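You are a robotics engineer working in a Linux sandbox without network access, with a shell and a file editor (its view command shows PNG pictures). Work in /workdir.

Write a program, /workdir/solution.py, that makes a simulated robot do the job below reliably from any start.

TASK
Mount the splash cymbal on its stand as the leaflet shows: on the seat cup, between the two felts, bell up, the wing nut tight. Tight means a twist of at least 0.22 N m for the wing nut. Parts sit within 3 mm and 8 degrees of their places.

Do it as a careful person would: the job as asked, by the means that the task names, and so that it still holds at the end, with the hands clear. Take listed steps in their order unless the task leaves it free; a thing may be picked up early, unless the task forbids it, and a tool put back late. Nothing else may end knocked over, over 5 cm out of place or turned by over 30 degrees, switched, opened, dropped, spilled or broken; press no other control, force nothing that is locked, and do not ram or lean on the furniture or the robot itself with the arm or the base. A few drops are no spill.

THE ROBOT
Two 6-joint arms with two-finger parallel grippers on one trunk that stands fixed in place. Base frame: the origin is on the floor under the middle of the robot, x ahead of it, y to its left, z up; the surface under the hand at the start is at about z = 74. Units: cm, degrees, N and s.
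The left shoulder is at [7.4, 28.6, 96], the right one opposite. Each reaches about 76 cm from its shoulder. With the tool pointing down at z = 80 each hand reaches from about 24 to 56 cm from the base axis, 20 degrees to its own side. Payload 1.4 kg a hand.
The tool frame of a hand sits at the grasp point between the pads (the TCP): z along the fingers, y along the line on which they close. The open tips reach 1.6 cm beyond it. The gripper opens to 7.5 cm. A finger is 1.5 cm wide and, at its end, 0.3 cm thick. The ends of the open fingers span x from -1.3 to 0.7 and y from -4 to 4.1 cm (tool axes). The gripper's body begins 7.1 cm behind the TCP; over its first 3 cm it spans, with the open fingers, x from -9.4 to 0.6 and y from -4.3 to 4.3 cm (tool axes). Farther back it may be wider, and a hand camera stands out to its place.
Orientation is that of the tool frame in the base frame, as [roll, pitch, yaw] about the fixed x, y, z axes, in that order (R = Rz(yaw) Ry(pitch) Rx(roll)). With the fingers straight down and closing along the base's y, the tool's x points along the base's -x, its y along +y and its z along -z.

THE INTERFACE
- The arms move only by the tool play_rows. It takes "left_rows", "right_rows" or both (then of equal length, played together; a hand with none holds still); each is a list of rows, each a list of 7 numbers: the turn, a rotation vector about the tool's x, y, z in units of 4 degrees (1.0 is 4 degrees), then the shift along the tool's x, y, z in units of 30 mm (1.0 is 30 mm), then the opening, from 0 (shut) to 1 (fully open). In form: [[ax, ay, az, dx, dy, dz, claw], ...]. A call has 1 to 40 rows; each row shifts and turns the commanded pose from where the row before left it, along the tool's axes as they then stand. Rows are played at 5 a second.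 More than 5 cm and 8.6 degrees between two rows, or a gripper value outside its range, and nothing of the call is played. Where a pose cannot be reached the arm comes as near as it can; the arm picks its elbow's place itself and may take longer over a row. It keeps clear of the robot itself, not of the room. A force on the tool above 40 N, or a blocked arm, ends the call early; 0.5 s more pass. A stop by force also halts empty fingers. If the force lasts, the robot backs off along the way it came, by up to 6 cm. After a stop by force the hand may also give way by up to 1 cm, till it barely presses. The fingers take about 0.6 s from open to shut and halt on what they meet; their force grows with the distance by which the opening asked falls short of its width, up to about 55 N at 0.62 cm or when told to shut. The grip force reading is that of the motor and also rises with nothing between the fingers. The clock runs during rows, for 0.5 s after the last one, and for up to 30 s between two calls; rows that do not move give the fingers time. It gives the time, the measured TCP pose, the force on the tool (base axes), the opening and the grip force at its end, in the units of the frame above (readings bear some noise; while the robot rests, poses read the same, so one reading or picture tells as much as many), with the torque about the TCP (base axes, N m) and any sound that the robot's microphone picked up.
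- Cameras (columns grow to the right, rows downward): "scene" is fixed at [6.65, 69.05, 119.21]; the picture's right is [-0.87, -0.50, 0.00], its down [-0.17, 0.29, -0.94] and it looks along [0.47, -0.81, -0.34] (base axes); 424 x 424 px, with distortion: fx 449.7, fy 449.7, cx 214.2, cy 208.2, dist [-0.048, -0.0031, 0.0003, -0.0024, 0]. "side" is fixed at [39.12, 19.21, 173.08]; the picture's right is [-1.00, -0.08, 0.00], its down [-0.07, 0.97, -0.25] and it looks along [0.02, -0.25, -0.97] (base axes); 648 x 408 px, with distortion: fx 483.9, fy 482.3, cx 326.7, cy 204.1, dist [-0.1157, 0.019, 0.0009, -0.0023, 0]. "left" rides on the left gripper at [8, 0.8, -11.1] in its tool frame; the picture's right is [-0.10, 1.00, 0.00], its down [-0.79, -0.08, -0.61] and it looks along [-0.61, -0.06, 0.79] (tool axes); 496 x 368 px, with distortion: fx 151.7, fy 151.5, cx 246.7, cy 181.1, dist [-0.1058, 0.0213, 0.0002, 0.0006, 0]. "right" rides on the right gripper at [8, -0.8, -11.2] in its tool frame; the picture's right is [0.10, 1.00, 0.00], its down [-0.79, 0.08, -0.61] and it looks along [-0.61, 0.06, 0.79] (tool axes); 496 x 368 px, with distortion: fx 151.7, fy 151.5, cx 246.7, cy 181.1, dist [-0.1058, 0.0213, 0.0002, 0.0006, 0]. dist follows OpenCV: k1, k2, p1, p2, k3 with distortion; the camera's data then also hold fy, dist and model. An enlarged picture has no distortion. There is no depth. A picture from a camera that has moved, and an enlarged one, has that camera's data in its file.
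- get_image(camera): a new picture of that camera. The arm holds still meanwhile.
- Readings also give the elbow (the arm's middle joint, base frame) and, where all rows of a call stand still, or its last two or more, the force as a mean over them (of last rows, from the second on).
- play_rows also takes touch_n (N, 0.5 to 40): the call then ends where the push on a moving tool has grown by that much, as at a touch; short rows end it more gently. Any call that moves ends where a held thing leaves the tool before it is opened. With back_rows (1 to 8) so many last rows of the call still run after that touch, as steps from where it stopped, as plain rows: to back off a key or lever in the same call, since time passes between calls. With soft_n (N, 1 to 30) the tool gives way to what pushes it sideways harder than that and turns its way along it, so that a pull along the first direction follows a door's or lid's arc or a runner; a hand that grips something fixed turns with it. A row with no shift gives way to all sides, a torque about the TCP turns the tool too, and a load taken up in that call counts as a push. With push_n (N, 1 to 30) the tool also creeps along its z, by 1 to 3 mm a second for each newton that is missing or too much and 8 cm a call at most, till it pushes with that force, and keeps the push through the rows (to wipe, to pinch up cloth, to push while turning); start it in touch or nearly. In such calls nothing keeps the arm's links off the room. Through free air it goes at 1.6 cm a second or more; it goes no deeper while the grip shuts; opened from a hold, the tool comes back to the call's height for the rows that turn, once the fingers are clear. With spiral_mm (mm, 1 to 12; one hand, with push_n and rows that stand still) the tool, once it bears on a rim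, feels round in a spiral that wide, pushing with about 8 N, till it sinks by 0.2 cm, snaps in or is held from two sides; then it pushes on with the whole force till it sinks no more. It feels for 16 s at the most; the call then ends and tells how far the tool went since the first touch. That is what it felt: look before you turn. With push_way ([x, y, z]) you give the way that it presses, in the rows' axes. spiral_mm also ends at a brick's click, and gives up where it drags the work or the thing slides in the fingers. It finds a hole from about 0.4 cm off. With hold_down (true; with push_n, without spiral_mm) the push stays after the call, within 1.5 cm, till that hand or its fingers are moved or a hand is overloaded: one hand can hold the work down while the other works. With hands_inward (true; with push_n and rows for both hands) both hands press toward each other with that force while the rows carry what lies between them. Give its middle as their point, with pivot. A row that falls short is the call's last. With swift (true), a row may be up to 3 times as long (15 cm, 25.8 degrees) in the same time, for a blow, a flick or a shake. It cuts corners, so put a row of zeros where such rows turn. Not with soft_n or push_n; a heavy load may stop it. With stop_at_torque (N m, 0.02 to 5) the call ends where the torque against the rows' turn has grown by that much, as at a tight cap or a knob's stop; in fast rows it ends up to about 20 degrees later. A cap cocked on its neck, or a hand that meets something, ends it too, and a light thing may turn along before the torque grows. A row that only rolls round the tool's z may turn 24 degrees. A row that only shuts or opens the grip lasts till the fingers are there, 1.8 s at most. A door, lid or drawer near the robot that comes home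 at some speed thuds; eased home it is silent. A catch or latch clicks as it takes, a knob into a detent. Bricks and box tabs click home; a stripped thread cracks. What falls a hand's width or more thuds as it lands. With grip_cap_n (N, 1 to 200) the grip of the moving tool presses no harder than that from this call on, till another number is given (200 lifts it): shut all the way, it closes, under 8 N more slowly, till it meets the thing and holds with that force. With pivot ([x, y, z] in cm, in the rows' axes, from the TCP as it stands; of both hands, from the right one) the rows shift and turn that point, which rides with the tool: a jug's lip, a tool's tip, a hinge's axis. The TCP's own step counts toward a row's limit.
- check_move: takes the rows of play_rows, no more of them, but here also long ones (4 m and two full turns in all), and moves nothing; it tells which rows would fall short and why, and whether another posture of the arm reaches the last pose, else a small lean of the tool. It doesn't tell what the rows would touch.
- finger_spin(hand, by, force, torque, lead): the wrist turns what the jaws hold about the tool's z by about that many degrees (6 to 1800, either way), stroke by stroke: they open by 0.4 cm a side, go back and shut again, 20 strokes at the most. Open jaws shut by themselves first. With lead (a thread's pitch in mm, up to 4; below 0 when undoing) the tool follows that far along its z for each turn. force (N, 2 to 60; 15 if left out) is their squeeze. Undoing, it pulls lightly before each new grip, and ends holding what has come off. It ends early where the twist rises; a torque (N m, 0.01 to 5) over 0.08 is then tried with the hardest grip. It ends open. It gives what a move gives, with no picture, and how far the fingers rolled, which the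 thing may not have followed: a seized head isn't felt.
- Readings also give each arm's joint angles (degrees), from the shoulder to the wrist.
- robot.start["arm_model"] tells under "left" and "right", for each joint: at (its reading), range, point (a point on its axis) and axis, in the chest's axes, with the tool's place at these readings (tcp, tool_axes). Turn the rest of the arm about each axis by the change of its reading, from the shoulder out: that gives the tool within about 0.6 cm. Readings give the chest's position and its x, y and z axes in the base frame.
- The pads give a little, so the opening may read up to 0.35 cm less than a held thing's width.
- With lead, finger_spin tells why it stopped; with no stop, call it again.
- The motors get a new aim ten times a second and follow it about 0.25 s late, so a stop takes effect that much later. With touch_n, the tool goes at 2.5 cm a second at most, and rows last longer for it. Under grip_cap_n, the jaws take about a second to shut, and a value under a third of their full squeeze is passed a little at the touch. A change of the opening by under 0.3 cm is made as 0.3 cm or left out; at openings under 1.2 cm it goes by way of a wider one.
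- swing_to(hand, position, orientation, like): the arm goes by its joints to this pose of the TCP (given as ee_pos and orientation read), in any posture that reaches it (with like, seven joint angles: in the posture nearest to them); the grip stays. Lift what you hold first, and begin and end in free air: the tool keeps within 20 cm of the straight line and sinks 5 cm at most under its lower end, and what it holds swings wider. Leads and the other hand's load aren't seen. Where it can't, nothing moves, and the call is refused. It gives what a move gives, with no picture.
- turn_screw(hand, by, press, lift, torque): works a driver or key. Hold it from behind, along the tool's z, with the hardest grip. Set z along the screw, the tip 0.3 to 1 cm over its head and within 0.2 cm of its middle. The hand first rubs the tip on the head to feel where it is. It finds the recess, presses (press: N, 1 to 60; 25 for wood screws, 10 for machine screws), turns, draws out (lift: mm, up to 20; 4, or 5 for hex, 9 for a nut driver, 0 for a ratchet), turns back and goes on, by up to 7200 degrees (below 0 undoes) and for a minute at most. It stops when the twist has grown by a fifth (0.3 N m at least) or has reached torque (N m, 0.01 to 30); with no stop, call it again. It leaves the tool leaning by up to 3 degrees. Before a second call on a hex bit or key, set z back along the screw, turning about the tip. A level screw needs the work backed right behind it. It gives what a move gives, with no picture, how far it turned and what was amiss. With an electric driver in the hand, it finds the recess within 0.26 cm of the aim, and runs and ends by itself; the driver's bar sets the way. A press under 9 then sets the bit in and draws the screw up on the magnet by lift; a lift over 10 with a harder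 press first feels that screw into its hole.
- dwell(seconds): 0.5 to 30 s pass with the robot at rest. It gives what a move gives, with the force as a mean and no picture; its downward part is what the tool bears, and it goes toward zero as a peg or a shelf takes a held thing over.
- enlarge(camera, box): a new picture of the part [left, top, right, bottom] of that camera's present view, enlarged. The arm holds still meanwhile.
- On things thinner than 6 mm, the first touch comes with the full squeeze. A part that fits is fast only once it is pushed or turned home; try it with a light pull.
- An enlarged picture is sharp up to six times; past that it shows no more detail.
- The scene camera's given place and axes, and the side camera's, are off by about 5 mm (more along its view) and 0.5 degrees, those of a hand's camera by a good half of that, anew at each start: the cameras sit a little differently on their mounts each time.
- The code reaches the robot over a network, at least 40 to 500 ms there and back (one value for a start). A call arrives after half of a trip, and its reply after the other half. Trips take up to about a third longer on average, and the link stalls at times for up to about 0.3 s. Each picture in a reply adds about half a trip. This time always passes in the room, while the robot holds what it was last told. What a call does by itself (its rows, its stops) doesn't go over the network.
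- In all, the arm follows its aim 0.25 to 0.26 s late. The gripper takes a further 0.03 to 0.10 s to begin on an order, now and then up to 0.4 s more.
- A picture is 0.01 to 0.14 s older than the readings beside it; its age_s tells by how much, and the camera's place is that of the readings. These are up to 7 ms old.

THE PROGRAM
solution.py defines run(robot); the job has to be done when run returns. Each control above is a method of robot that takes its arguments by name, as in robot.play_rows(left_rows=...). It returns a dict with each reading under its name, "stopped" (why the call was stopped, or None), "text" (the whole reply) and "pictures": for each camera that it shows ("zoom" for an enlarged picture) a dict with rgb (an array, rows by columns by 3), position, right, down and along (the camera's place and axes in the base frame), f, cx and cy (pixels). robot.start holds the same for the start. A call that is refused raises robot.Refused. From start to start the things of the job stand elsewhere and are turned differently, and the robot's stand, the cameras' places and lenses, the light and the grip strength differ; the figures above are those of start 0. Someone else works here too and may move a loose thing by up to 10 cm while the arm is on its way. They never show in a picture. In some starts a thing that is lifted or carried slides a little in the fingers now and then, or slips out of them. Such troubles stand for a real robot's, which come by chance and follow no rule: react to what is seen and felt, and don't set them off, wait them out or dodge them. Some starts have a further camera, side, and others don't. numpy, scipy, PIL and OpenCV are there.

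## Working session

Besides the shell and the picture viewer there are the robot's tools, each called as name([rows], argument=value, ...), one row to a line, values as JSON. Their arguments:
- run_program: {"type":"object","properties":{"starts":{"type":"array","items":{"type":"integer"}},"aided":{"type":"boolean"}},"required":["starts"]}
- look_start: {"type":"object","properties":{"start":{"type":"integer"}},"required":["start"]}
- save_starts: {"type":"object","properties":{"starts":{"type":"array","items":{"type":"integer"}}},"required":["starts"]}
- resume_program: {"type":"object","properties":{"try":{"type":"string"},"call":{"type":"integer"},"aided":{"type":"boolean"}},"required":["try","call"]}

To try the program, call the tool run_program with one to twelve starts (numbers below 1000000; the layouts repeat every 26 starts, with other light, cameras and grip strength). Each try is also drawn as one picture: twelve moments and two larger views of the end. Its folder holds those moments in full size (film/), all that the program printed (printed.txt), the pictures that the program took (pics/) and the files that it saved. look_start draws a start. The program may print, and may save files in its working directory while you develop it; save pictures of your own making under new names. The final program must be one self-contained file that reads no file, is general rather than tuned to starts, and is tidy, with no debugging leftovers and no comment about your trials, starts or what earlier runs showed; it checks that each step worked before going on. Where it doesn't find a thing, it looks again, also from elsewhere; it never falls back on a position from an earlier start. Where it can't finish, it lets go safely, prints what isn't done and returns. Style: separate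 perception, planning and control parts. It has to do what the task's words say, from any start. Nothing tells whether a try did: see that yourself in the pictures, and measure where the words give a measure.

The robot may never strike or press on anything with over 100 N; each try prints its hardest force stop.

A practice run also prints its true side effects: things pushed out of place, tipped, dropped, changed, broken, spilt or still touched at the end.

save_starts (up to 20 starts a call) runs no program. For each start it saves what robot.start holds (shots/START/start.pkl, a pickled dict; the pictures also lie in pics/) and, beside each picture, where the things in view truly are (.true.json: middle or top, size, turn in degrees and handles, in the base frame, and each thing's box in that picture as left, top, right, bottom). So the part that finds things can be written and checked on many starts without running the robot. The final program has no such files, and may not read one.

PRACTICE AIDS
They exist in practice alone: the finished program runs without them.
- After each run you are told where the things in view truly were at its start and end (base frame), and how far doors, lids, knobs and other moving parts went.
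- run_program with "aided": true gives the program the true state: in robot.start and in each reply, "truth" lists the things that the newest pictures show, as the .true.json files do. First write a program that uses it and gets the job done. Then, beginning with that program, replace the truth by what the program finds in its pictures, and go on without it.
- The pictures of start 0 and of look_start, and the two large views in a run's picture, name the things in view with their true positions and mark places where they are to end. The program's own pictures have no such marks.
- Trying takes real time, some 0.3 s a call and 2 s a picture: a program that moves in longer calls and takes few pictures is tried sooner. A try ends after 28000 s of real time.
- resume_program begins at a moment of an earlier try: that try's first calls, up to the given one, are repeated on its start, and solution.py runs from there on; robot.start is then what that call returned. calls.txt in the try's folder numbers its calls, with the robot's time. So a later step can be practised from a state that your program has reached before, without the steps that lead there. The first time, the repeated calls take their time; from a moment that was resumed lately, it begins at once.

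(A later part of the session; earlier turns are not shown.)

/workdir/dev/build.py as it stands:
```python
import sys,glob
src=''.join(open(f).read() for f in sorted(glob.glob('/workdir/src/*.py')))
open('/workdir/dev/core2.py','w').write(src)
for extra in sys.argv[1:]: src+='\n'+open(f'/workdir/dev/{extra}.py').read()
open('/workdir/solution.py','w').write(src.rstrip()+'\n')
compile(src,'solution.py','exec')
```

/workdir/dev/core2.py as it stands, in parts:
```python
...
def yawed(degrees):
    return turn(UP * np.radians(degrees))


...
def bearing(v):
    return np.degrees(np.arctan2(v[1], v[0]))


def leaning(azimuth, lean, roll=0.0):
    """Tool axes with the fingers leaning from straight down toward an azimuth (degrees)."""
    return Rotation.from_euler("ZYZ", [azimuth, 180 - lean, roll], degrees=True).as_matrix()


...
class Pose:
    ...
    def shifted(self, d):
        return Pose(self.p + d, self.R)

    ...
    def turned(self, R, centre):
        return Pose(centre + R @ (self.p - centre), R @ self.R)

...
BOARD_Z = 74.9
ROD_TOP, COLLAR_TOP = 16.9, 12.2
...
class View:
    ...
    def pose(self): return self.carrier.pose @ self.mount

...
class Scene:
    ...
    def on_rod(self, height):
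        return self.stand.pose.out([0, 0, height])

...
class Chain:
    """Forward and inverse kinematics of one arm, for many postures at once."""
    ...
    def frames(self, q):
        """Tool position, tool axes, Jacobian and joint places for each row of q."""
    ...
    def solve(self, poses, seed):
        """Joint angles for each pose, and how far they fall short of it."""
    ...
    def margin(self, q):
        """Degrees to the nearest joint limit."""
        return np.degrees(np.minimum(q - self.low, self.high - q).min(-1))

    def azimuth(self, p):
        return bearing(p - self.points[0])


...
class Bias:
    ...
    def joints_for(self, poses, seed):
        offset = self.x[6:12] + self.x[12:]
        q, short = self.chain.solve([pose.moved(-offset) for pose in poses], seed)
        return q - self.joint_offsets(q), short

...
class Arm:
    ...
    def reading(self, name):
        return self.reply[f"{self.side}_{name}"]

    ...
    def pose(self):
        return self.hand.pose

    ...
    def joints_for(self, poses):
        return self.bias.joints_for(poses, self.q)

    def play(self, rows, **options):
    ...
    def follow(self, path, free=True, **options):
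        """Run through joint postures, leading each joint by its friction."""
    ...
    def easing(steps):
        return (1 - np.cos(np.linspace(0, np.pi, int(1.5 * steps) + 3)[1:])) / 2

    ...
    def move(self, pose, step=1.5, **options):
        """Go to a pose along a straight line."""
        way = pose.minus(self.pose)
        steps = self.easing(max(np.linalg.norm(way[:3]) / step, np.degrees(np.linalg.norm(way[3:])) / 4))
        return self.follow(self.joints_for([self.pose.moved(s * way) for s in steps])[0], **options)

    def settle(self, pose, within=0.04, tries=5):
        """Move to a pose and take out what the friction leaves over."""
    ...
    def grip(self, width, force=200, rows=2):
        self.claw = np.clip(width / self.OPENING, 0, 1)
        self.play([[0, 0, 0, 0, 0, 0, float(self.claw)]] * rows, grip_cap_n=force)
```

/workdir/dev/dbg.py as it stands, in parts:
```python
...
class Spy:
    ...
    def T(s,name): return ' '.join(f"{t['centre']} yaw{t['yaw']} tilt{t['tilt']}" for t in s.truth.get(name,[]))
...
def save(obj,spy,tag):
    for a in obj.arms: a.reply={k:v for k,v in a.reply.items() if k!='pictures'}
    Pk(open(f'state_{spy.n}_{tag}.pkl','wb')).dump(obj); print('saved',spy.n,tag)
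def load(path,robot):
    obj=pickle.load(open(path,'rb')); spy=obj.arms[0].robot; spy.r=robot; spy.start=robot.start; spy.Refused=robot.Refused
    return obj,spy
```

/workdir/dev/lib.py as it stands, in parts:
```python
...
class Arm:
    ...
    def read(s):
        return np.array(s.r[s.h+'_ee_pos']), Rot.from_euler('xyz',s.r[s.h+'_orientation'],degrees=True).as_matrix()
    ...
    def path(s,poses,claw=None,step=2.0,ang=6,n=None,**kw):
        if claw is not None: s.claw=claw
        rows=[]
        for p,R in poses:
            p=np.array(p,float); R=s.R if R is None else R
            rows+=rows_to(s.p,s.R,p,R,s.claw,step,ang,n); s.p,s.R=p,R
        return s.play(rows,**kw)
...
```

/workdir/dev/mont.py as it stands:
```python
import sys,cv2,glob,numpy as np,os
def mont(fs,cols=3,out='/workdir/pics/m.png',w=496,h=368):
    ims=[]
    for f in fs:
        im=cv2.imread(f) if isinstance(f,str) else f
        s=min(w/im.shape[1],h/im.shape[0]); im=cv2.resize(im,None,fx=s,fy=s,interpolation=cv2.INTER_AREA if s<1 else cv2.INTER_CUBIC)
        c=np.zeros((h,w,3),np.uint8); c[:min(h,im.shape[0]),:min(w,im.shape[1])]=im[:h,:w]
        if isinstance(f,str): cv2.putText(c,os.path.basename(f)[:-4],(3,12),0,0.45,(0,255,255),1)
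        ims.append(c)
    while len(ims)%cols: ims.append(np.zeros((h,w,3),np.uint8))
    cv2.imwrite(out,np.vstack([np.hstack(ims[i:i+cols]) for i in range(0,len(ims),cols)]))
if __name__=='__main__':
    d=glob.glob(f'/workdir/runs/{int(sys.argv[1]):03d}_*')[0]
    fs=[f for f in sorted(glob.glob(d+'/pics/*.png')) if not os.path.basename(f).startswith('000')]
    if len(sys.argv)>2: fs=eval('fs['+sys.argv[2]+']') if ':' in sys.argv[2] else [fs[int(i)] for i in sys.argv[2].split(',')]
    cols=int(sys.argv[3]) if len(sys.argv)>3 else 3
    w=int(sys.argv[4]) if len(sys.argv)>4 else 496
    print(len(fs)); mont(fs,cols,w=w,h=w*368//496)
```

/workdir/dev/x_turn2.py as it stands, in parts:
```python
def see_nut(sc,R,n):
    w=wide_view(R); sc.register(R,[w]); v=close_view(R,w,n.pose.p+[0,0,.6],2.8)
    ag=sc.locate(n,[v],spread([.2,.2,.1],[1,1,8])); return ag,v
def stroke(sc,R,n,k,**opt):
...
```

```bash
cd /workdir; cut -c1-260 runs/017_start0/printed.txt | head -50
```

```text
   !! 415 None ['left hand out of reach, approached as far as the arm can: row 15 (row 15: the arm would meet the other arm; short by 0.8 cm and 4.0 degrees)']
#415 near l [37.03  6.01 84.64] lag [-3.82 -2.98 -2.87] F [-0.3, 0.8, 0.8] T [0.02, 0.04, 0.0] w 0.0 42.1
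0.9375
   !! 417 None ['left hand out of reach, approached as far as the arm can: row 3 (row 3: the arm would meet the other arm; short by 0.7 cm and 2.0 degrees)']
   !! 419 None ['left hand out of reach, approached as far as the arm can: row 6 (row 6: the arm would meet the other arm; short by 0.4 cm and 2.0 degrees)']
   !! 420 None ['left hand out of reach, approached as far as the arm can: row 7 (row 7: the arm would meet the other arm; short by 0.4 cm and 3.0 degrees)']
   !! 421 None ['left hand out of reach, approached as far as the arm can: row 7 (row 7: the arm would meet the other arm; short by 0.7 cm and 1.0 degrees)']
   !! 422 None ['left hand out of reach, approached as far as the arm can: row 7 (row 7: the arm would meet the other arm; short by 0.7 cm and 1.0 degrees)']
   !! 423 None ['left hand out of reach, approached as far as the arm can: row 11 (row 11: the arm would meet the other arm; short by 0.4 cm and 1.0 degrees)']
#423 above l [33.58  5.43 79.56] lag [ -9.61   2.63 -25.64] F [-0.8, 0.5, 0.0] T [-0.03, 0.0, -0.06] w 0.0 42.0
#424 press l [34.54  4.48 76.79] lag [-10.58   3.58 -22.85] F [-4.4, 2.8, 10.5] T [-0.01, 0.04, -0.02] w 0.0 42.3
time_s: 721.1
left_ee_pos: [35.09, 4.11, 76.76]
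left_orientation: [152.1, 33.5, 107.7]
left_wrist_force: [-4.4, 2.8, 10.5]
left_mean force: [-3.08, 1.28, 6.8]
left_still pressing with: 15
left_torque: [-0.01, 0.04, -0.02]
left_width: 0.0
left_grasp_force: 42.3
left_joint angles: [49.8, 28.5, 0.0, 136.7, -25.7, 104.2, -19.2]
left_elbow: [15.39, 18.9, 119.2]
right_ee_pos: [44.9, -3.2, 92.84]
right_orientation: [179.7, 30.7, 175.2]
right_wrist_force: [0.1, 0.1, -0.4]
right_mean force: [-0.15, -0.21, 0.0]
right_torque: [0.03, 0.04, 0.03]
right_width: 7.46
right_grasp_force: 0.2
right_joint angles:
[-5.16  4.98 -0.4 ]
    truth [45.2, -3.0, 91.9] yaw84.0 tilt0 | stand [45.2, -3.0, 83.3] yaw-90.0 tilt0
saved 425 held
#431 k22 ag 0.74 nut [-0.02  0.09 15.99] yaw 84 dy -94 az 85->-4 w 1.8 T -0.05 [0.02, 0.08, 0.07] F [-1.1, 1.1, 0.8] [-0.7, -1.2, 0.3] None
         [45.2, -3.0, 91.9] yaw-5.0 tilt0 | [45.2, -3.0, 83.3] yaw-90.0 tilt0 | [45.3, -3.0, 88.7] yaw-98.0 tilt0
#432 press l [36.36  3.11 76.66] lag [-12.4    4.96 -22.74] F [0.2, -0.2, 7.3] T [-0.02, -0.04, 0.02] w 0.0 42.4
0.738255033557047
saved 438 gripped
#440 az 78 aim -2.6 T [-0.02, 0.05, 0.05] F [2.0, 1.0, -0.7] w 4.46 LF [-0.6, -0.1, 8.1] [45.2, -3.0, 91.9] yaw-12.0 tilt0 | [45.2, -3.0, 83.3] yaw-90.0 tilt0
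#442 az 71 aim -2.1 T [0.04, 0.18, 0.1] F [2.9, 1.4, -0.6] w 4.46 LF [-0.6, -0.8, 6.9] [45.2, -3.0, 91.9] yaw-19.0 tilt0 | [45.2, -3.0, 83.3] yaw-90.0 tilt0
#444 az 65 aim -2.6 T [0.01, 0.05, 0.16] F [3.0, 0.4, -0.4] w 4.46 LF [-0.9, 0.4, 7.6] [45.2, -3.0, 91.9] yaw-26.0 tilt0 | [45.2, -3.0, 83.3] yaw-90.0 tilt0
#446 az 58 aim -2.5 T [-0.02, 0.0, 0.24] F [3.3, 0.8, -0.2] w 4.46 LF [0.1, 0.6, 8.1] [45.2, -3.0, 91.9] yaw-32.0 tilt0 | [45.2, -3.0, 83.3] yaw-90.0 tilt0
#448 az 52 aim -2.4 T [0.01, 0.02, 0.24] F [2.8, 0.7, 0.0] w 4.46 LF [-0.1, 0.4, 7.8] [45.1, -3.1, 91.9] yaw-38.0 tilt0 | [45.1, -3.1, 83.3] yaw-92.0 tilt0
#450 az 46 aim -2.2 T [0.07, 0.06, 0.25] F [2.7, 0.5, -0.3] w 4.46 LF [-0.4, -0.1, 8.0] [44.9, -3.2, 91.9] yaw-44.0 tilt0 | [44.9, -3.2, 83.3] yaw-96.0 tilt0
#452 az 40 aim -2.4 T [0.03, 0.0, 0.39] F [0.8, -0.8, -0.7] w 4.46 LF [0.0, 0.5, 6.9] [44.7, -3.2, 91.9] yaw-50.0 tilt0 | [44.7, -3.2, 83.3] yaw-99.0 tilt0
#454 az 35 aim -2.5 T [-0.06, 0.04, 0.33] F [2.4, 1.6, 0.2] w 4.46 LF [-1.2, -0.1, 7.5] [44.4, -3.2, 91.9] yaw-55.0 tilt0 | [44.4, -3.2, 83.3] yaw-103.0 tilt0
#456 az 29 aim -2.6 T [-0.02, -0.08, 0.3] F [-1.3, -1.6, -0.4] w 4.46 LF [0.5, 0.3, 7.0] [44.2, -3.1, 91.9] yaw-60.0 tilt0 | [44.2, -3.1, 83.3] yaw-107.0 tilt0
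#458 az 24 aim -2.8 T [-0.1, -0.06, 0.34] F [-2.3, -1.3, 0.3] w 4.46 LF [-0.7, 0.0, 6.4] [44.0, -3.1, 91.9] yaw-65.0 tilt0 | [44.0, -3.1, 83.3] yaw-111.0 tilt0
#460 az 19 aim -2.9 T [-0.09, -0.03, 0.38] F [-1.5, -1.0, 0.6] w 4.46 LF [-0.5, 0.0, 7.8] [43.8, -3.0, 91.9] yaw-70.0 tilt0 | [43.8, -3.0, 83.3] yaw-115.0 tilt0
#462 az 14 aim -2.6 T [0.06, 0.02, 0.38] F [-1.4, -1.5, 0.2] w 4.46 LF [-1.1, -0.1, 8.8] [43.8, -2.9, 91.9] yaw-75.0 tilt0 | [43.8, -2.9, 83.3] yaw-119.0 tilt0
```

```bash
cd /workdir; cat > dev/swreach.py <<'E'
from core2 import *; import pickle
np.set_printoptions(precision=0,suppress=True,linewidth=250)
st=pickle.load(open('../shots/1/start.pkl','rb')); L=Chain(st,'left'); Rr=Chain(st,'right')
for S in [(45,-3),(50,-8),(50,7),(40,7),(40,-8)]:
  a0=Rr.azimuth(np.array([*S,0])); print(S,round(a0))
  for lean in (28,33,40,50,60,70):
    out=[]
    for sgn in (1,-1):
        q=np.radians([a0,40,80,0,90,0]); az=a0
        while abs(az-a0)<150:
            R=leaning(az,lean); qq,e=Rr.solve([Pose(np.array([*S,BOARD_Z+17.6])-R@[0,0,1.],R)],q)
            if e[0]>.01 or Rr.margin(qq)[0]<4: break
            q=qq[0]; az+=3*sgn
        out.append((round(az),np.degrees(q)))
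    print('  ',lean,out[1][0],out[0][0],'range',out[0][0]-out[1][0],out[1][1],out[0][1])
E
cd dev; python3 swreach.py
```

```text
(45, -3) 35
   28 -49 119 range 168 [ 40.  49.  46.  84. 118.  86.] [ 29.  49.  46.  84.  62. -86.]
   33 -49 119 range 168 [ 42.  48.  47.  83. 123.  88.] [ 28.  48.  47.  83.  57. -88.]
   40 -49 119 range 168 [ 44.  49.  48.  83. 130.  91.] [ 25.  49.  48.  83.  50. -91.]
   50 -46 116 range 162 [ 48.  47.  55.  79. 140.  92.] [ 22.  47.  55.  79.  40. -92.]
   60 -46 116 range 162 [ 51.  50.  55.  82. 150.  98.] [ 19.  50.  55.  82.  30. -98.]
   70 -43 113 range 156 [ 53.  50.  61.  78. 160. 100.] [  16.   50.   61.   79.   20. -100.]
(50, -8) 27
   28 -51 105 range 156 [ 32.  52.  39.  83. 118.  79.] [ 22.  53.  39.  83.  62. -79.]
   33 -51 105 range 156 [ 33.  51.  43.  81. 123.  80.] [ 20.  51.  43.  81.  57. -80.]
   40 -54 108 range 162 [ 36.  53.  41.  84. 130.  86.] [ 17.  53.  41.  84.  50. -86.]
   50 -54 108 range 162 [ 39.  53.  44.  83. 140.  91.] [ 14.  53.  44.  83.  40. -91.]
   60 -51 105 range 156 [ 42.  51.  54.  76. 150.  91.] [ 11.  51.  54.  76.  30. -91.]
   70 -51 105 range 156 [ 44.  54.  53.  80. 160.  98.] [  9.  54.  53.  81.  20. -98.]
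(50, 7) 40
   28 40 40 range 0 [40. 40. 80.  0. 90.  0.] [40. 40. 80.  0. 90.  0.]
   33 4 76 range 72 [ 44.  61.  25.  66. 109.  32.] [ 37.  61.  25.  66.  71. -32.]
   40 -11 91 range 102 [ 47.  60.  30.  64. 122.  47.] [ 34.  60.  30.  65.  58. -47.]
   50 -23 103 range 126 [ 50.  65.  23.  70. 136.  61.] [ 30.  65.  23.  70.  44. -61.]
   60 -26 106 range 132 [ 53.  60.  37.  59. 147.  63.] [ 27.  60.  37.  59.  33. -63.]
   70 -29 109 range 138 [ 55.  61.  42.  54. 158.  65.] [ 25.  61.  42.  54.  22. -65.]
(40, 7) 47
   28 -25 119 range 144 [ 52.  53.  37.  81. 117.  72.] [ 43.  54.  37.  81.  63. -72.]
   33 -28 122 range 150 [ 54.  53.  39.  81. 122.  77.] [ 41.  53.  39.  81.  58. -76.]
   40 -31 125 range 156 [ 57.  54.  39.  82. 130.  82.] [ 38.  54.  39.  82.  50. -82.]
   50 -31 125 range 156 [ 60.  53.  45.  79. 140.  86.] [ 35.  53.  44.  79.  40. -86.]
   60 -31 125 range 156 [ 63.  54.  48.  79. 150.  90.] [ 32.  54.  47.  79.  30. -90.]
   70 -31 125 range 156 [ 65.  57.  47.  82. 160.  97.] [ 30.  57.  47.  82.  20. -97.]
(40, -8) 33
   28 -69 135 range 204 [ 39.  35.  69.  84. 117. 107.] [  27.   35.   69.   84.   63. -107.]
   33 -63 129 range 192 [ 41.  34.  71.  82. 122. 103.] [  25.   35.   71.   82.   58. -103.]
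   40 -60 126 range 186 [ 44.  35.  72.  82. 129. 104.] [  22.   35.   72.   82.   51. -104.]
   50 -54 120 range 174 [ 48.  35.  76.  80. 139. 104.] [  18.   35.   76.   80.   41. -104.]
   60 -51 117 range 168 [ 51.  37.  78.  81. 149. 109.] [  14.   37.   78.   81.   31. -109.]
   70 -45 111 range 156 [ 55.  36.  85.  76. 159. 109.] [  11.   36.   85.   76.   21. -109.]
```

```bash
cd /workdir; python3 - <<'E'
s=open('dev/x_turn.py').read()
s=s[:s.index('def run')]+'''
K=np.array([80,80,80,12,10,10.])
def press(a,poses,F,at,**k):
    q=a.joints_for(poses)[0]; p,_,J,_=a.chain.frames(q)
    F=np.broadcast_to(F,(len(q),3)); W=np.c_[F,np.cross(at-np.array([x.p for x in poses]),F)]
    return a.follow(q+np.einsum('nij,ni->nj',J,W)/100/K,free=False,**k)
def run(robot):
    sc,spy=load('/workdir/runs/016_start0/state_412_k21.pkl',robot); R,L=sc.arms; top=sc.on_rod(ROD_TOP); n=sc.nut
    L.move(L.pose.shifted([-8,10,3]))
    stroke(sc,R,n,22)
    def grasp(az): Rm=leaning(az,33); return Pose(n.pose.p+[0,0,1.4]-Rm@[0,0,1.],Rm)
    R.follow(R.joints_for([grasp(-5+90*s) for s in R.easing(11)])[0]); print(see_nut(sc,R,n)[0]); R.settle(grasp(85),.15,2); R.grip(0,200,2); R.load=n
    save(sc,spy,'gripped'); P=R.pose; c=n.pose.p+[0,0,1.9]; F=np.array([0,0,-14.])
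    def rep():
        R.play([[0]*6+[0.]]*2)
        print(f"#{spy.n} az {bearing(R.pose.R[:,2]):.0f} d {n.pose.p+[0,0,1.9]-c} T {R.reading('torque')} F {R.reading('wrist_force')} w {R.width}",spy.T('wing nut'),'|',spy.T('cymbal stand'))
    press(R,[P]*4,np.outer([.25,.5,.75,1],F),c); rep()
    for k in range(15):
        press(R,[P.turned(yawed(-8*k-s),c) for s in (2,4,6,8)],F,c); rep()
'''
open('dev/x_turn2.py','w').write(s)
E
python3 dev/build.py dbg x_base x_turn2
```

```text
(no output)
```

resume_program(try="016_start0", call=412, aided=true)

```text
start 0: the program ran to its end; ended at 771 s after 45 calls; force stops 0; side effects: splash nut is still touched; picture: runs/018_start0/film.png
truly, at the start (base frame, cm): seat cup middle [40.5, -15.5, 76.7], turned -90.0 degrees; cymbal felt middle [50.0, -15.5, 75.5], turned -90.0 degrees; splash cymbal middle [45.0, 15.0, 80.4], turned -90.0 degrees; cymbal felt middle [47.8, -22.2, 75.5], turned -54.0 degrees; wing nut middle [40.0, -24.0, 76.1], turned -65.0 degrees; cymbal stand middle [45.0, -3.0, 83.3], turned -90.0 degrees; grey parts board middle [45.0, -3.0, 77.8], turned -90.0 degrees
truly, at the end (base frame, cm): seat cup middle [44.7, -2.1, 88.9], turned -131.0 degrees; cymbal felt middle [44.7, -2.2, 90.0], turned -121.0 degrees; splash cymbal middle [44.7, -2.2, 88.7], turned -139.0 degrees; wing nut middle [44.6, -2.1, 91.9], turned -115.0 degrees; cymbal stand middle [44.6, -2.1, 83.3], turned -133.0 degrees; grey parts board middle [45.2, -3.0, 77.8], turned -90.0 degrees; leaflet middle [72.9, 7.7, 87.3], turned -91.0 degrees
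.7] yaw-98.0 tilt0
0.7460674157303371
saved 425 gripped
#427 az 85 d [-0.03 -0.19 -0.29] T [0.05, -0.15, 0.0] F [-1.9, -0.8, 14.4] w 4.46 [45.2, -3.0, 91.9] yaw-5.0 tilt0 | [45.2, -3.0, 83.3] yaw-90.0 tilt0
#429 az 78 d [-0.08 -0.11 -0.25] T [0.04, -0.22, 0.06] F [-0.8, 0.3, 12.2] w 4.46 [45.2, -3.0, 91.9] yaw-12.0 tilt0 | [45.2, -3.0, 83.3] yaw-90.0 tilt0
#431 az 71 d [-0.13 -0.01 -0.25] T [0.07, -0.08, 0.13] F [0.9, 0.6, 13.3] w 4.46 [45.2, -3.0, 91.9] yaw-20.0 tilt0 | [45.2, -3.0, 83.3] yaw-90.0 tilt0
#433 az 63 d [-0.14  0.02 -0.27] T [0.04, -0.2, 0.18] F [0.9, 0.9, 12.9] w 4.46 [45.2, -3.0, 91.9] yaw-28.0 tilt0 | [45.2, -3.0, 83.3] yaw-90.0 tilt0
#435 az 56 d [-0.15  0.04 -0.28] T [0.06, -0.18, 0.27] F [1.3, 0.1, 13.4] w 4.46 [45.2, -3.0, 91.9] yaw-35.0 tilt0 | [45.2, -3.0, 83.3] yaw-90.0 tilt0
#437 az 48 d [-0.17  0.03 -0.27] T [-0.02, -0.19, 0.39] F [0.1, -0.1, 12.5] w 4.46 [45.2, -3.0, 91.9] yaw-42.0 tilt0 | [45.2, -3.0, 83.3] yaw-90.0 tilt0
#439 az 40 d [-0.17  0.03 -0.28] T [0.03, -0.13, 0.47] F [0.6, -0.6, 11.8] w 4.46 [45.2, -3.0, 91.9] yaw-50.0 tilt0 | [45.2, -3.0, 83.3] yaw-91.0 tilt0
#441 az 33 d [-0.21  0.08 -0.34] T [0.13, -0.11, 0.59] F [-2.0, -1.7, 13.3] w 4.46 [45.2, -3.0, 91.9] yaw-57.0 tilt0 | [45.2, -3.0, 83.3] yaw-91.0 tilt0
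#443 az 26 d [-0.28  0.08 -0.32] T [0.06, -0.09, 0.68] F [-1.8, -2.0, 13.0] w 4.46 [45.1, -3.0, 91.9] yaw-64.0 tilt0 | [45.1, -3.0, 83.3] yaw-92.0 tilt0
#445 az 17 d [-0.35  0.13 -0.3 ] T [-0.04, -0.06, 0.65] F [-1.5, -1.6, 13.2] w 4.46 [45.0, -2.8, 91.9] yaw-71.0 tilt0 | [45.0, -2.8, 83.3] yaw-97.0 tilt0
#447 az 8 d [-0.3   0.09 -0.36] T [-0.06, -0.05, 0.74] F [-0.7, -2.0, 13.4] w 4.44 [45.0, -2.8, 91.9] yaw-77.0 tilt0 | [45.0, -2.8, 83.3] yaw-100.0 tilt0
#449 az -0 d [-0.2   0.19 -0.35] T [-0.21, -0.02, 0.72] F [0.5, 0.3, 12.8] w 4.44 [45.0, -2.7, 91.9] yaw-84.0 tilt0 | [45.0, -2.7, 83.3] yaw-106.0 tilt0
#451 az -8 d [-0.31  0.23 -0.34] T [-0.23, 0.01, 0.67] F [-0.6, -0.5, 12.8] w 4.44 [44.9, -2.6, 91.9] yaw-92.0 tilt0 | [44.9, -2.6, 83.3] yaw-113.0 tilt0
#453 az -16 d [-0.37  0.31 -0.33] T [-0.3, 0.08, 0.69] F [-1.3, -1.0, 13.2] w 4.44 [44.9, -2.5, 91.9] yaw-100.0 tilt0 | [44.9, -2.5, 83.3] yaw-119.0 tilt0
#455 az -25 d [-0.46  0.55 -0.33] T [-0.33, 0.11, 0.56] F [-1.0, 0.9, 12.6] w 4.44 [44.8, -2.3, 91.9] yaw-108.0 tilt0 | [44.8, -2.3, 83.3] yaw-127.0 tilt0
#457 az -33 d [-0.6   0.73 -0.34] T [-0.51, 0.3, 0.51] F [0.4, 0.1, 13.1] w 4.44 [44.6, -2.1, 91.9] yaw-115.0 tilt0 | [44.6, -2.1, 83.3] yaw-133.0 tilt0
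```

```bash
cd /workdir; cut -c1-260 runs/018_start0/printed.txt | head -50
```

```text
#419 k22 ag 0.71 nut [ 0.    0.02 16.  ] yaw 85 dy -93 az 85->-5 w 1.8 T 0.02 [0.06, 0.02, 0.07] F [1.1, 0.5, 0.2] [-1.4, -1.6, -0.3] None
         [45.2, -3.0, 91.9] yaw-5.0 tilt0 | [45.2, -3.0, 83.3] yaw-90.0 tilt0 | [45.3, -3.0, 88.7] yaw-98.0 tilt0
0.7460674157303371
saved 425 gripped
#427 az 85 d [-0.03 -0.19 -0.29] T [0.05, -0.15, 0.0] F [-1.9, -0.8, 14.4] w 4.46 [45.2, -3.0, 91.9] yaw-5.0 tilt0 | [45.2, -3.0, 83.3] yaw-90.0 tilt0
#429 az 78 d [-0.08 -0.11 -0.25] T [0.04, -0.22, 0.06] F [-0.8, 0.3, 12.2] w 4.46 [45.2, -3.0, 91.9] yaw-12.0 tilt0 | [45.2, -3.0, 83.3] yaw-90.0 tilt0
#431 az 71 d [-0.13 -0.01 -0.25] T [0.07, -0.08, 0.13] F [0.9, 0.6, 13.3] w 4.46 [45.2, -3.0, 91.9] yaw-20.0 tilt0 | [45.2, -3.0, 83.3] yaw-90.0 tilt0
#433 az 63 d [-0.14  0.02 -0.27] T [0.04, -0.2, 0.18] F [0.9, 0.9, 12.9] w 4.46 [45.2, -3.0, 91.9] yaw-28.0 tilt0 | [45.2, -3.0, 83.3] yaw-90.0 tilt0
#435 az 56 d [-0.15  0.04 -0.28] T [0.06, -0.18, 0.27] F [1.3, 0.1, 13.4] w 4.46 [45.2, -3.0, 91.9] yaw-35.0 tilt0 | [45.2, -3.0, 83.3] yaw-90.0 tilt0
#437 az 48 d [-0.17  0.03 -0.27] T [-0.02, -0.19, 0.39] F [0.1, -0.1, 12.5] w 4.46 [45.2, -3.0, 91.9] yaw-42.0 tilt0 | [45.2, -3.0, 83.3] yaw-90.0 tilt0
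#439 az 40 d [-0.17  0.03 -0.28] T [0.03, -0.13, 0.47] F [0.6, -0.6, 11.8] w 4.46 [45.2, -3.0, 91.9] yaw-50.0 tilt0 | [45.2, -3.0, 83.3] yaw-91.0 tilt0
#441 az 33 d [-0.21  0.08 -0.34] T [0.13, -0.11, 0.59] F [-2.0, -1.7, 13.3] w 4.46 [45.2, -3.0, 91.9] yaw-57.0 tilt0 | [45.2, -3.0, 83.3] yaw-91.0 tilt0
#443 az 26 d [-0.28  0.08 -0.32] T [0.06, -0.09, 0.68] F [-1.8, -2.0, 13.0] w 4.46 [45.1, -3.0, 91.9] yaw-64.0 tilt0 | [45.1, -3.0, 83.3] yaw-92.0 tilt0
#445 az 17 d [-0.35  0.13 -0.3 ] T [-0.04, -0.06, 0.65] F [-1.5, -1.6, 13.2] w 4.46 [45.0, -2.8, 91.9] yaw-71.0 tilt0 | [45.0, -2.8, 83.3] yaw-97.0 tilt0
#447 az 8 d [-0.3   0.09 -0.36] T [-0.06, -0.05, 0.74] F [-0.7, -2.0, 13.4] w 4.44 [45.0, -2.8, 91.9] yaw-77.0 tilt0 | [45.0, -2.8, 83.3] yaw-100.0 tilt0
#449 az -0 d [-0.2   0.19 -0.35] T [-0.21, -0.02, 0.72] F [0.5, 0.3, 12.8] w 4.44 [45.0, -2.7, 91.9] yaw-84.0 tilt0 | [45.0, -2.7, 83.3] yaw-106.0 tilt0
#451 az -8 d [-0.31  0.23 -0.34] T [-0.23, 0.01, 0.67] F [-0.6, -0.5, 12.8] w 4.44 [44.9, -2.6, 91.9] yaw-92.0 tilt0 | [44.9, -2.6, 83.3] yaw-113.0 tilt0
#453 az -16 d [-0.37  0.31 -0.33] T [-0.3, 0.08, 0.69] F [-1.3, -1.0, 13.2] w 4.44 [44.9, -2.5, 91.9] yaw-100.0 tilt0 | [44.9, -2.5, 83.3] yaw-119.0 tilt0
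#455 az -25 d [-0.46  0.55 -0.33] T [-0.33, 0.11, 0.56] F [-1.0, 0.9, 12.6] w 4.44 [44.8, -2.3, 91.9] yaw-108.0 tilt0 | [44.8, -2.3, 83.3] yaw-127.0 tilt0
#457 az -33 d [-0.6   0.73 -0.34] T [-0.51, 0.3, 0.51] F [0.4, 0.1, 13.1] w 4.44 [44.6, -2.1, 91.9] yaw-115.0 tilt0 | [44.6, -2.1, 83.3] yaw-133.0 tilt0
```

```bash
cd /workdir; ls runs/006_start8/pics shots/8 shots/8/pics; python3 - <<'E'
import sys; sys.path.insert(0,'dev')
from mont import mont; import glob,json
mont([glob.glob(f'shots/{i}/pics/*scene.png')[0] for i in range(12)],4,w=424,h=424)
for i in (8,10,12):
    for t in json.load(open(glob.glob(f'shots/{i}/pics/*scene.true.json')[0])):
        if 'nut' in str(t): print(t)
E
tail -30 runs/006_start8/solution.py
```

```text
runs/006_start8/pics:
000_left.json
000_left.png
000_right.json
000_right.png
000_scene.json
000_scene.png
000_side.json
000_side.png
002_left.json
002_left.png
003_zoom.json
003_zoom.png
005_right.json
005_right.png
006_zoom.json
006_zoom.png
009_right.json
009_right.png
010_zoom.json
010_zoom.png
011_zoom.json
011_zoom.png
014_right.json
014_right.png
015_zoom.json
015_zoom.png
016_zoom.json
016_zoom.png
020_right.json
020_right.png
021_zoom.json
021_zoom.png
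022_zoom.json
022_zoom.png
023_zoom.json
023_zoom.png
025_right.json
025_right.png
026_zoom.json
026_zoom.png
027_zoom.json
027_zoom.png
031_left.json
031_left.png
032_zoom.json
032_zoom.png
033_zoom.json
033_zoom.png
034_zoom.json
034_zoom.png
036_left.json
036_left.png
038_zoom.json
038_zoom.png
039_zoom.json
039_zoom.png
041_left.json
041_left.png
043_zoom.json
043_zoom.png
044_zoom.json
044_zoom.png
045_scene.json
045_scene.png

shots/8:
pics
start.pkl

shots/8/pics:
000_left.json
000_left.png
000_left.true.json
000_right.json
000_right.png
000_right.true.json
000_scene.json
000_scene.png
000_scene.true.json
000_side.json
000_side.png
000_side.true.json
import sys; sys.path.insert(0,'/workdir/dev')
from lib import *
def jmove(arm,p,R,claw=None):
    q0,_=arm.kin.ik(arm.p,arm.R,arm.q()); q1,e=arm.kin.ik(np.array(p,float),R,q0)
    if e>.01: print('unreach',p,e); return
    n=int(max(np.degrees(abs(q1-q0).max())/4,np.linalg.norm(p-arm.p)/2))+2
    arm.path([arm.kin.fk(q0+(q1-q0)*s) for s in np.linspace(0,1,n+1)[1:]],claw=claw,n=1)
def run(robot):
    T=robot.start['truth']; S=np.array(truth(T,'cymbal stand')[0]['centre']); top=np.array([S[0],S[1],91.8])
    R=Arm(robot,'right');L=Arm(robot,'left')
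    C=np.array(truth(T,'seat cup')[0]['centre']);N=np.array(truth(T,'wing nut')[0]['centre']);Y=np.array(truth(T,'splash cymbal')[0]['centre'])
    Fs=[np.array(t['centre']) for t in truth(T,'cymbal felt')]
    def shots(a,tag,*zs):
        p,_=snap(robot,a,tag=tag); a.view=View(p); fixed(a.view,register(a.view,np.array([S[0],S[1],74.9]))[0])
        for X,h in zs: zoom_at(robot,a,X,h,tag)
    for a,s in ((L,1),(R,-1)):
        jmove(a,[30,18*s,99],tool(-10*s,18)); shots(a,'survey'); snap(robot,a,box=[186,135,310,227],tag='fingers')
    a=R.az(top)
    jmove(R,top+[0,0,4],tool(a,35)); shots(R,'rod',(top-[0,0,2.5],4),(top-[0,0,9],11))
    jmove(R,top+[0,0,4],tool(a-30,40)); shots(R,'rod',(top-[0,0,2.5],4),(top-[0,0,9],11))
    jmove(R,N+[-3,0,19],tool(10,25))
    jmove(R,N+[-1,0,6],tool(20,35)); shots(R,'nut',(N,3.5),(C,3.5),(S-[0,0,7],8))
    jmove(R,Fs[0]+[-1,0,6.5],tool(15,35)); shots(R,'felt',(Fs[0],3.5),(S-[0,0,7],8))
    jmove(R,[33,-25,98],tool(0,25))
    a=L.az(top)
    jmove(L,top+[-7,16,7],tool(-10,30)); shots(L,'obs',(top-[0,0,2.5],4),(top-[0,0,9],11),(Y,9))
    jmove(L,Y+[-7,5,7],tool(-20,30)); shots(L,'cym',(Y,10),(S-[0,0,7],8))
    jmove(L,Y+[6,14,8],tool(-60,75,-90),claw=0.4); shots(L,'cym',(Y,10),(S-[0,0,2],12))
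    snap(robot,R,cam='scene')
```

View /workdir/pics/m.png

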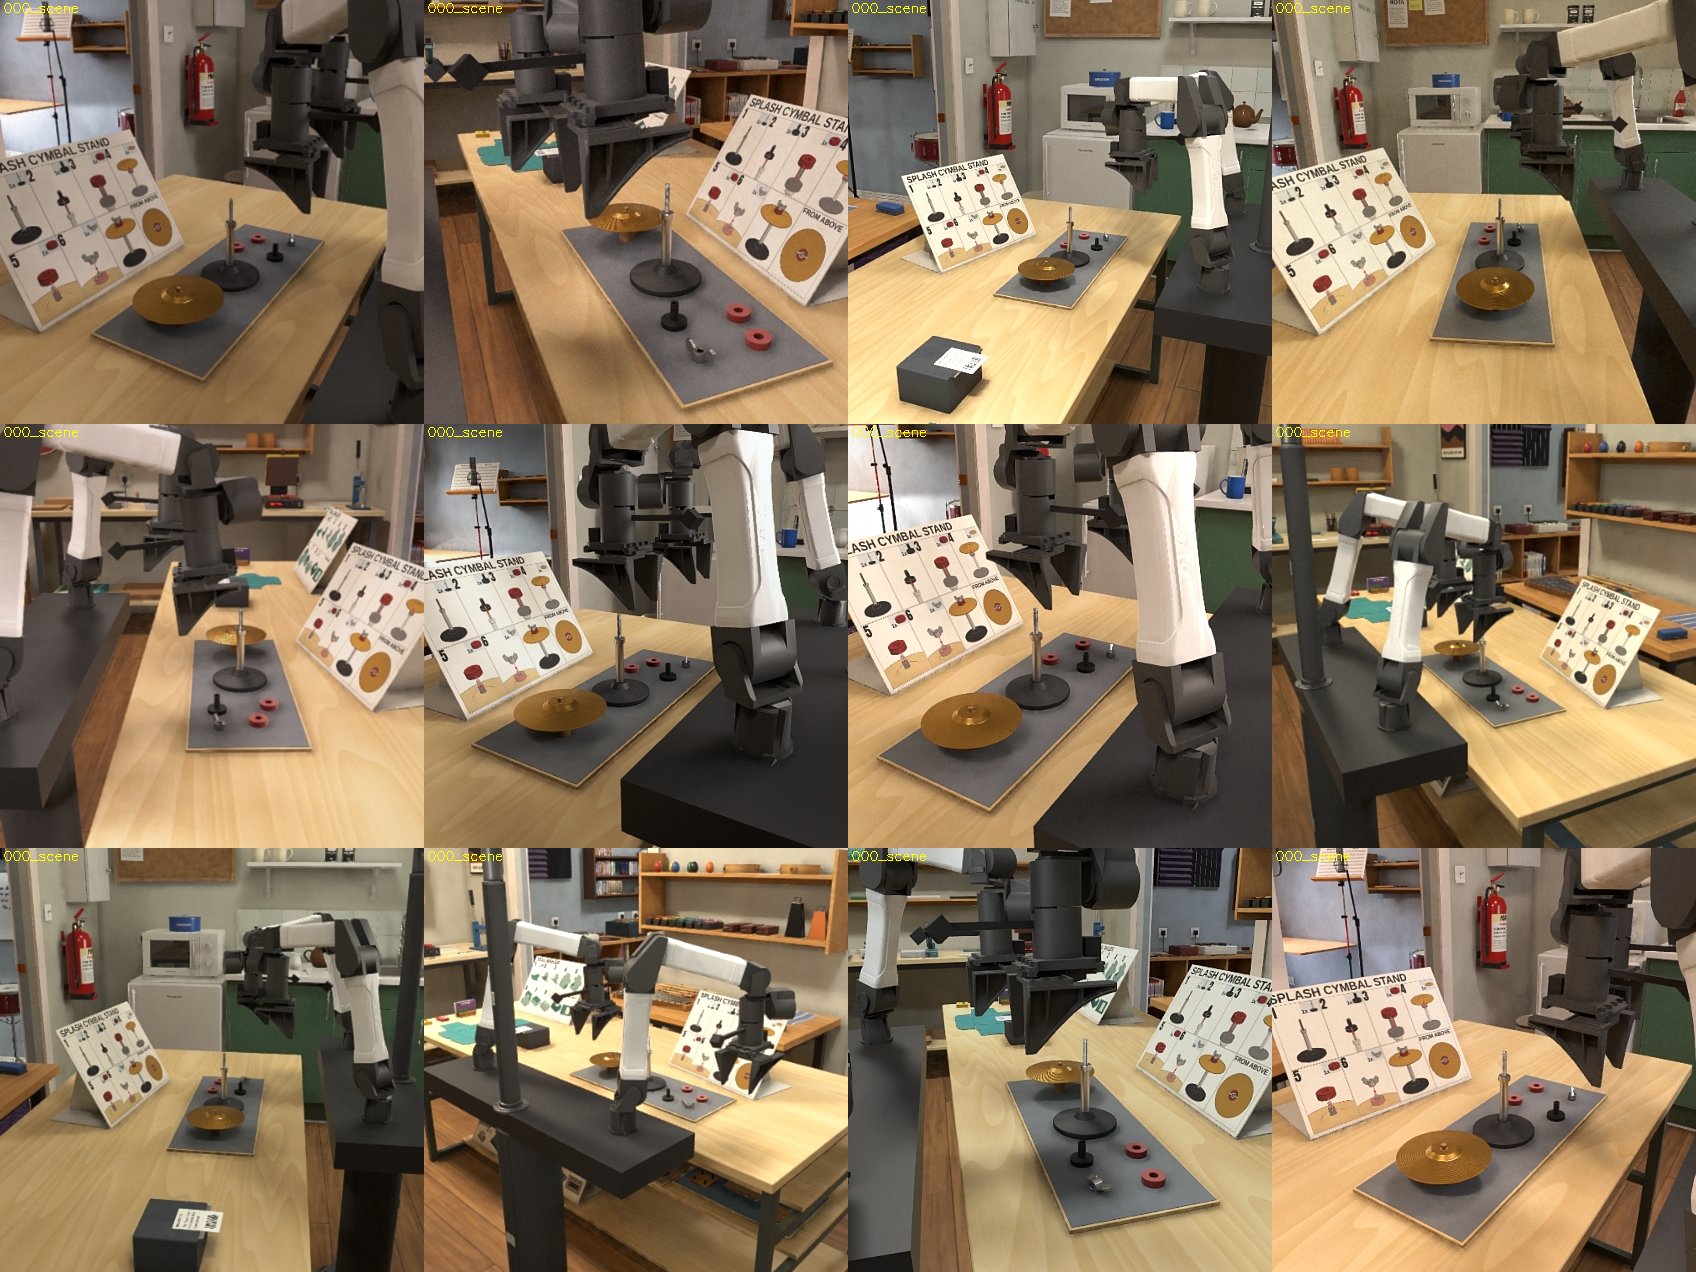

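```bash
cd /workdir; python3 - <<'E'
import sys; sys.path.insert(0,'dev')
from mont import mont; import glob,json,pickle
mont([f'runs/006_start{i}/pics/{n}.png' for i in (1,4,8,10) for n in ('002_left','005_right','015_zoom')],3,w=600,h=445)
for i in (8,10):
    print(open(f'shots/{i}/pics/000_scene.true.json').read()[:1500].replace('\n','').replace('  ',''))
L=pickle.load(open('runs/006_start8/log.pkl','rb')); print(type(L),len(L)); print([(k,type(v)) for k,v in L[0].items()] if isinstance(L[0],dict) else [type(x) for x in L[0]])
E
sed -n 1,79p dev/lib.py | grep -n "def snap" -A12
```

```text
{"time_s": 0.0, "things": [{"name": "seat cup", "centre": [41.3, -10.6, 76.7], "size": [3.8, 3.8, 3.6], "yaw": 149.0, "tilt": 0, "foot_top_z": [74.9, 78.5], "box": [234, 234, 246, 248]}, {"name": "cymbal felt", "centre": [50.0, -10.5, 75.5], "size": [3.6, 3.4, 1.2], "yaw": -90.0, "tilt": 0, "foot_top_z": [74.9, 76.1], "box": [207, 238, 218, 246]}, {"name": "splash cymbal", "centre": [45.0, 20.0, 80.4], "size": [15.2, 14.8, 1.4], "yaw": -90.0, "tilt": 0, "foot_top_z": [79.7, 81.1], "box": [187, 258, 245, 281]}, {"name": "cymbal felt", "centre": [49.0, -19.0, 75.5], "size": [3.6, 3.4, 1.2], "yaw": -90.0, "tilt": 0, "foot_top_z": [74.9, 76.1], "box": [214, 230, 221, 237]}, {"name": "wing nut", "centre": [40.9, -21.1, 75.8], "size": [4.6, 1.9, 2.4], "yaw": -122.0, "tilt": 90, "foot_top_z": [74.9, 76.8], "box": [240, 228, 250, 234]}, {"name": "cymbal stand", "centre": [45.0, 2.0, 83.3], "size": [12.0, 12.0, 16.9], "yaw": -90.0, "tilt": 0, "foot_top_z": [74.9, 91.8], "box": [203, 205, 244, 263]}, {"name": "grey parts board", "centre": [45.0, 2.0, 77.8], "size": [56.0, 22.0, 7.7], "yaw": -90.0, "tilt": 0, "foot_top_z": [74.0, 81.7], "box": [166, 227, 265, 309]}]}
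{"time_s": 0.0, "things": [{"name": "seat cup", "centre": [40.5, -15.5, 76.7], "size": [3.8, 3.8, 3.6], "yaw": -90.0, "tilt": 0, "foot_top_z": [74.9, 78.5], "box": [222, 293, 245, 320]}, {"name": "cymbal felt", "centre": [50.0, -15.5, 75.5], "size": [3.6, 3.4, 1.2], "yaw": -90.0, "tilt": 0, "foot_top_z": [74.9, 76.1], "box": [277, 294, 299, 311]}, {"name": "splash cymbal", "centre": [45.0, 15.0, 80.4], "size": [15.2, 14.8, 1.4], "yaw": -90.0, "tilt": 0, "foot_top_z": [79.7, 81.1], "box": [178, 212, 246, 235]}, {"name": "cymbal felt", "centre": [49.0, -24.0, 75.5], "size": [3.6, 3.4, 1.2], "yaw": -90.0, "tilt": 0, "foot_top_z": [74.9, 76.1], "box": [293, 321, 318, 341]}, {"name": "wing nut", "centre": [40.5, -23.4, 75.8], "size": [4.6, 1.9, 2.4], "yaw": 112.0, "tilt": 90, "foot_top_z": [74.9, 76.8], "box": [239, 325, 265, 345]}, {"name": "cymbal stand", "centre": [45.0, -3.0, 83.3], "size": [12.0, 12.0, 16.9], "yaw": -90.0, "tilt": 0, "foot_top_z": [74.9, 91.8], "box": [205, 190, 269, 292]}, {"name": "grey parts board", "centre": [45.0, -3.0, 77.8], "size": [56.0, 22.0, 7.7], "yaw": -90.0, "tilt": 0, "foot_top_z": [74.0, 81.7], "box": [157, 214, 373, 386]}]}
<class 'list'> 28
[('tag', <class 'str'>), ('cam', <class 'str'>), ('box', <class 'NoneType'>), ('pic', <class 'dict'>), ('truth', <class 'list'>), ('r', <class 'dict'>)]
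52:def snap(robot,arm,cam=None,box=None,tag=''):
53-    cam=cam or arm.h
54-    if box is None: r=robot.get_image(camera=cam); p=r['pictures'][cam]
55-    else: r=robot.enlarge(camera=cam,box=[float(b) for b in box]); p=r['pictures']['zoom']
56-    LOG.append(dict(tag=tag,cam=cam,box=box,pic=p,truth=r.get('truth'),r={k:v for k,v in arm.r.items() if k not in('pictures','arm_model')}))
57-    pickle.dump(LOG,open('log.pkl','wb'))
58-    return p,r.get('truth')
59-def truth(ts,name):
60-    return [t for t in ts if t['name']==name]
61-from reg0 import *
62-def locate(robot,arm,S,tag='loc',quiet=False):
63-    """true tool pose (nominal mount) from the board"""
64-    p,tr=snap(robot,arm,tag=tag); v=View(p); c0,R0=v.c.copy(),v.R.copy()
```

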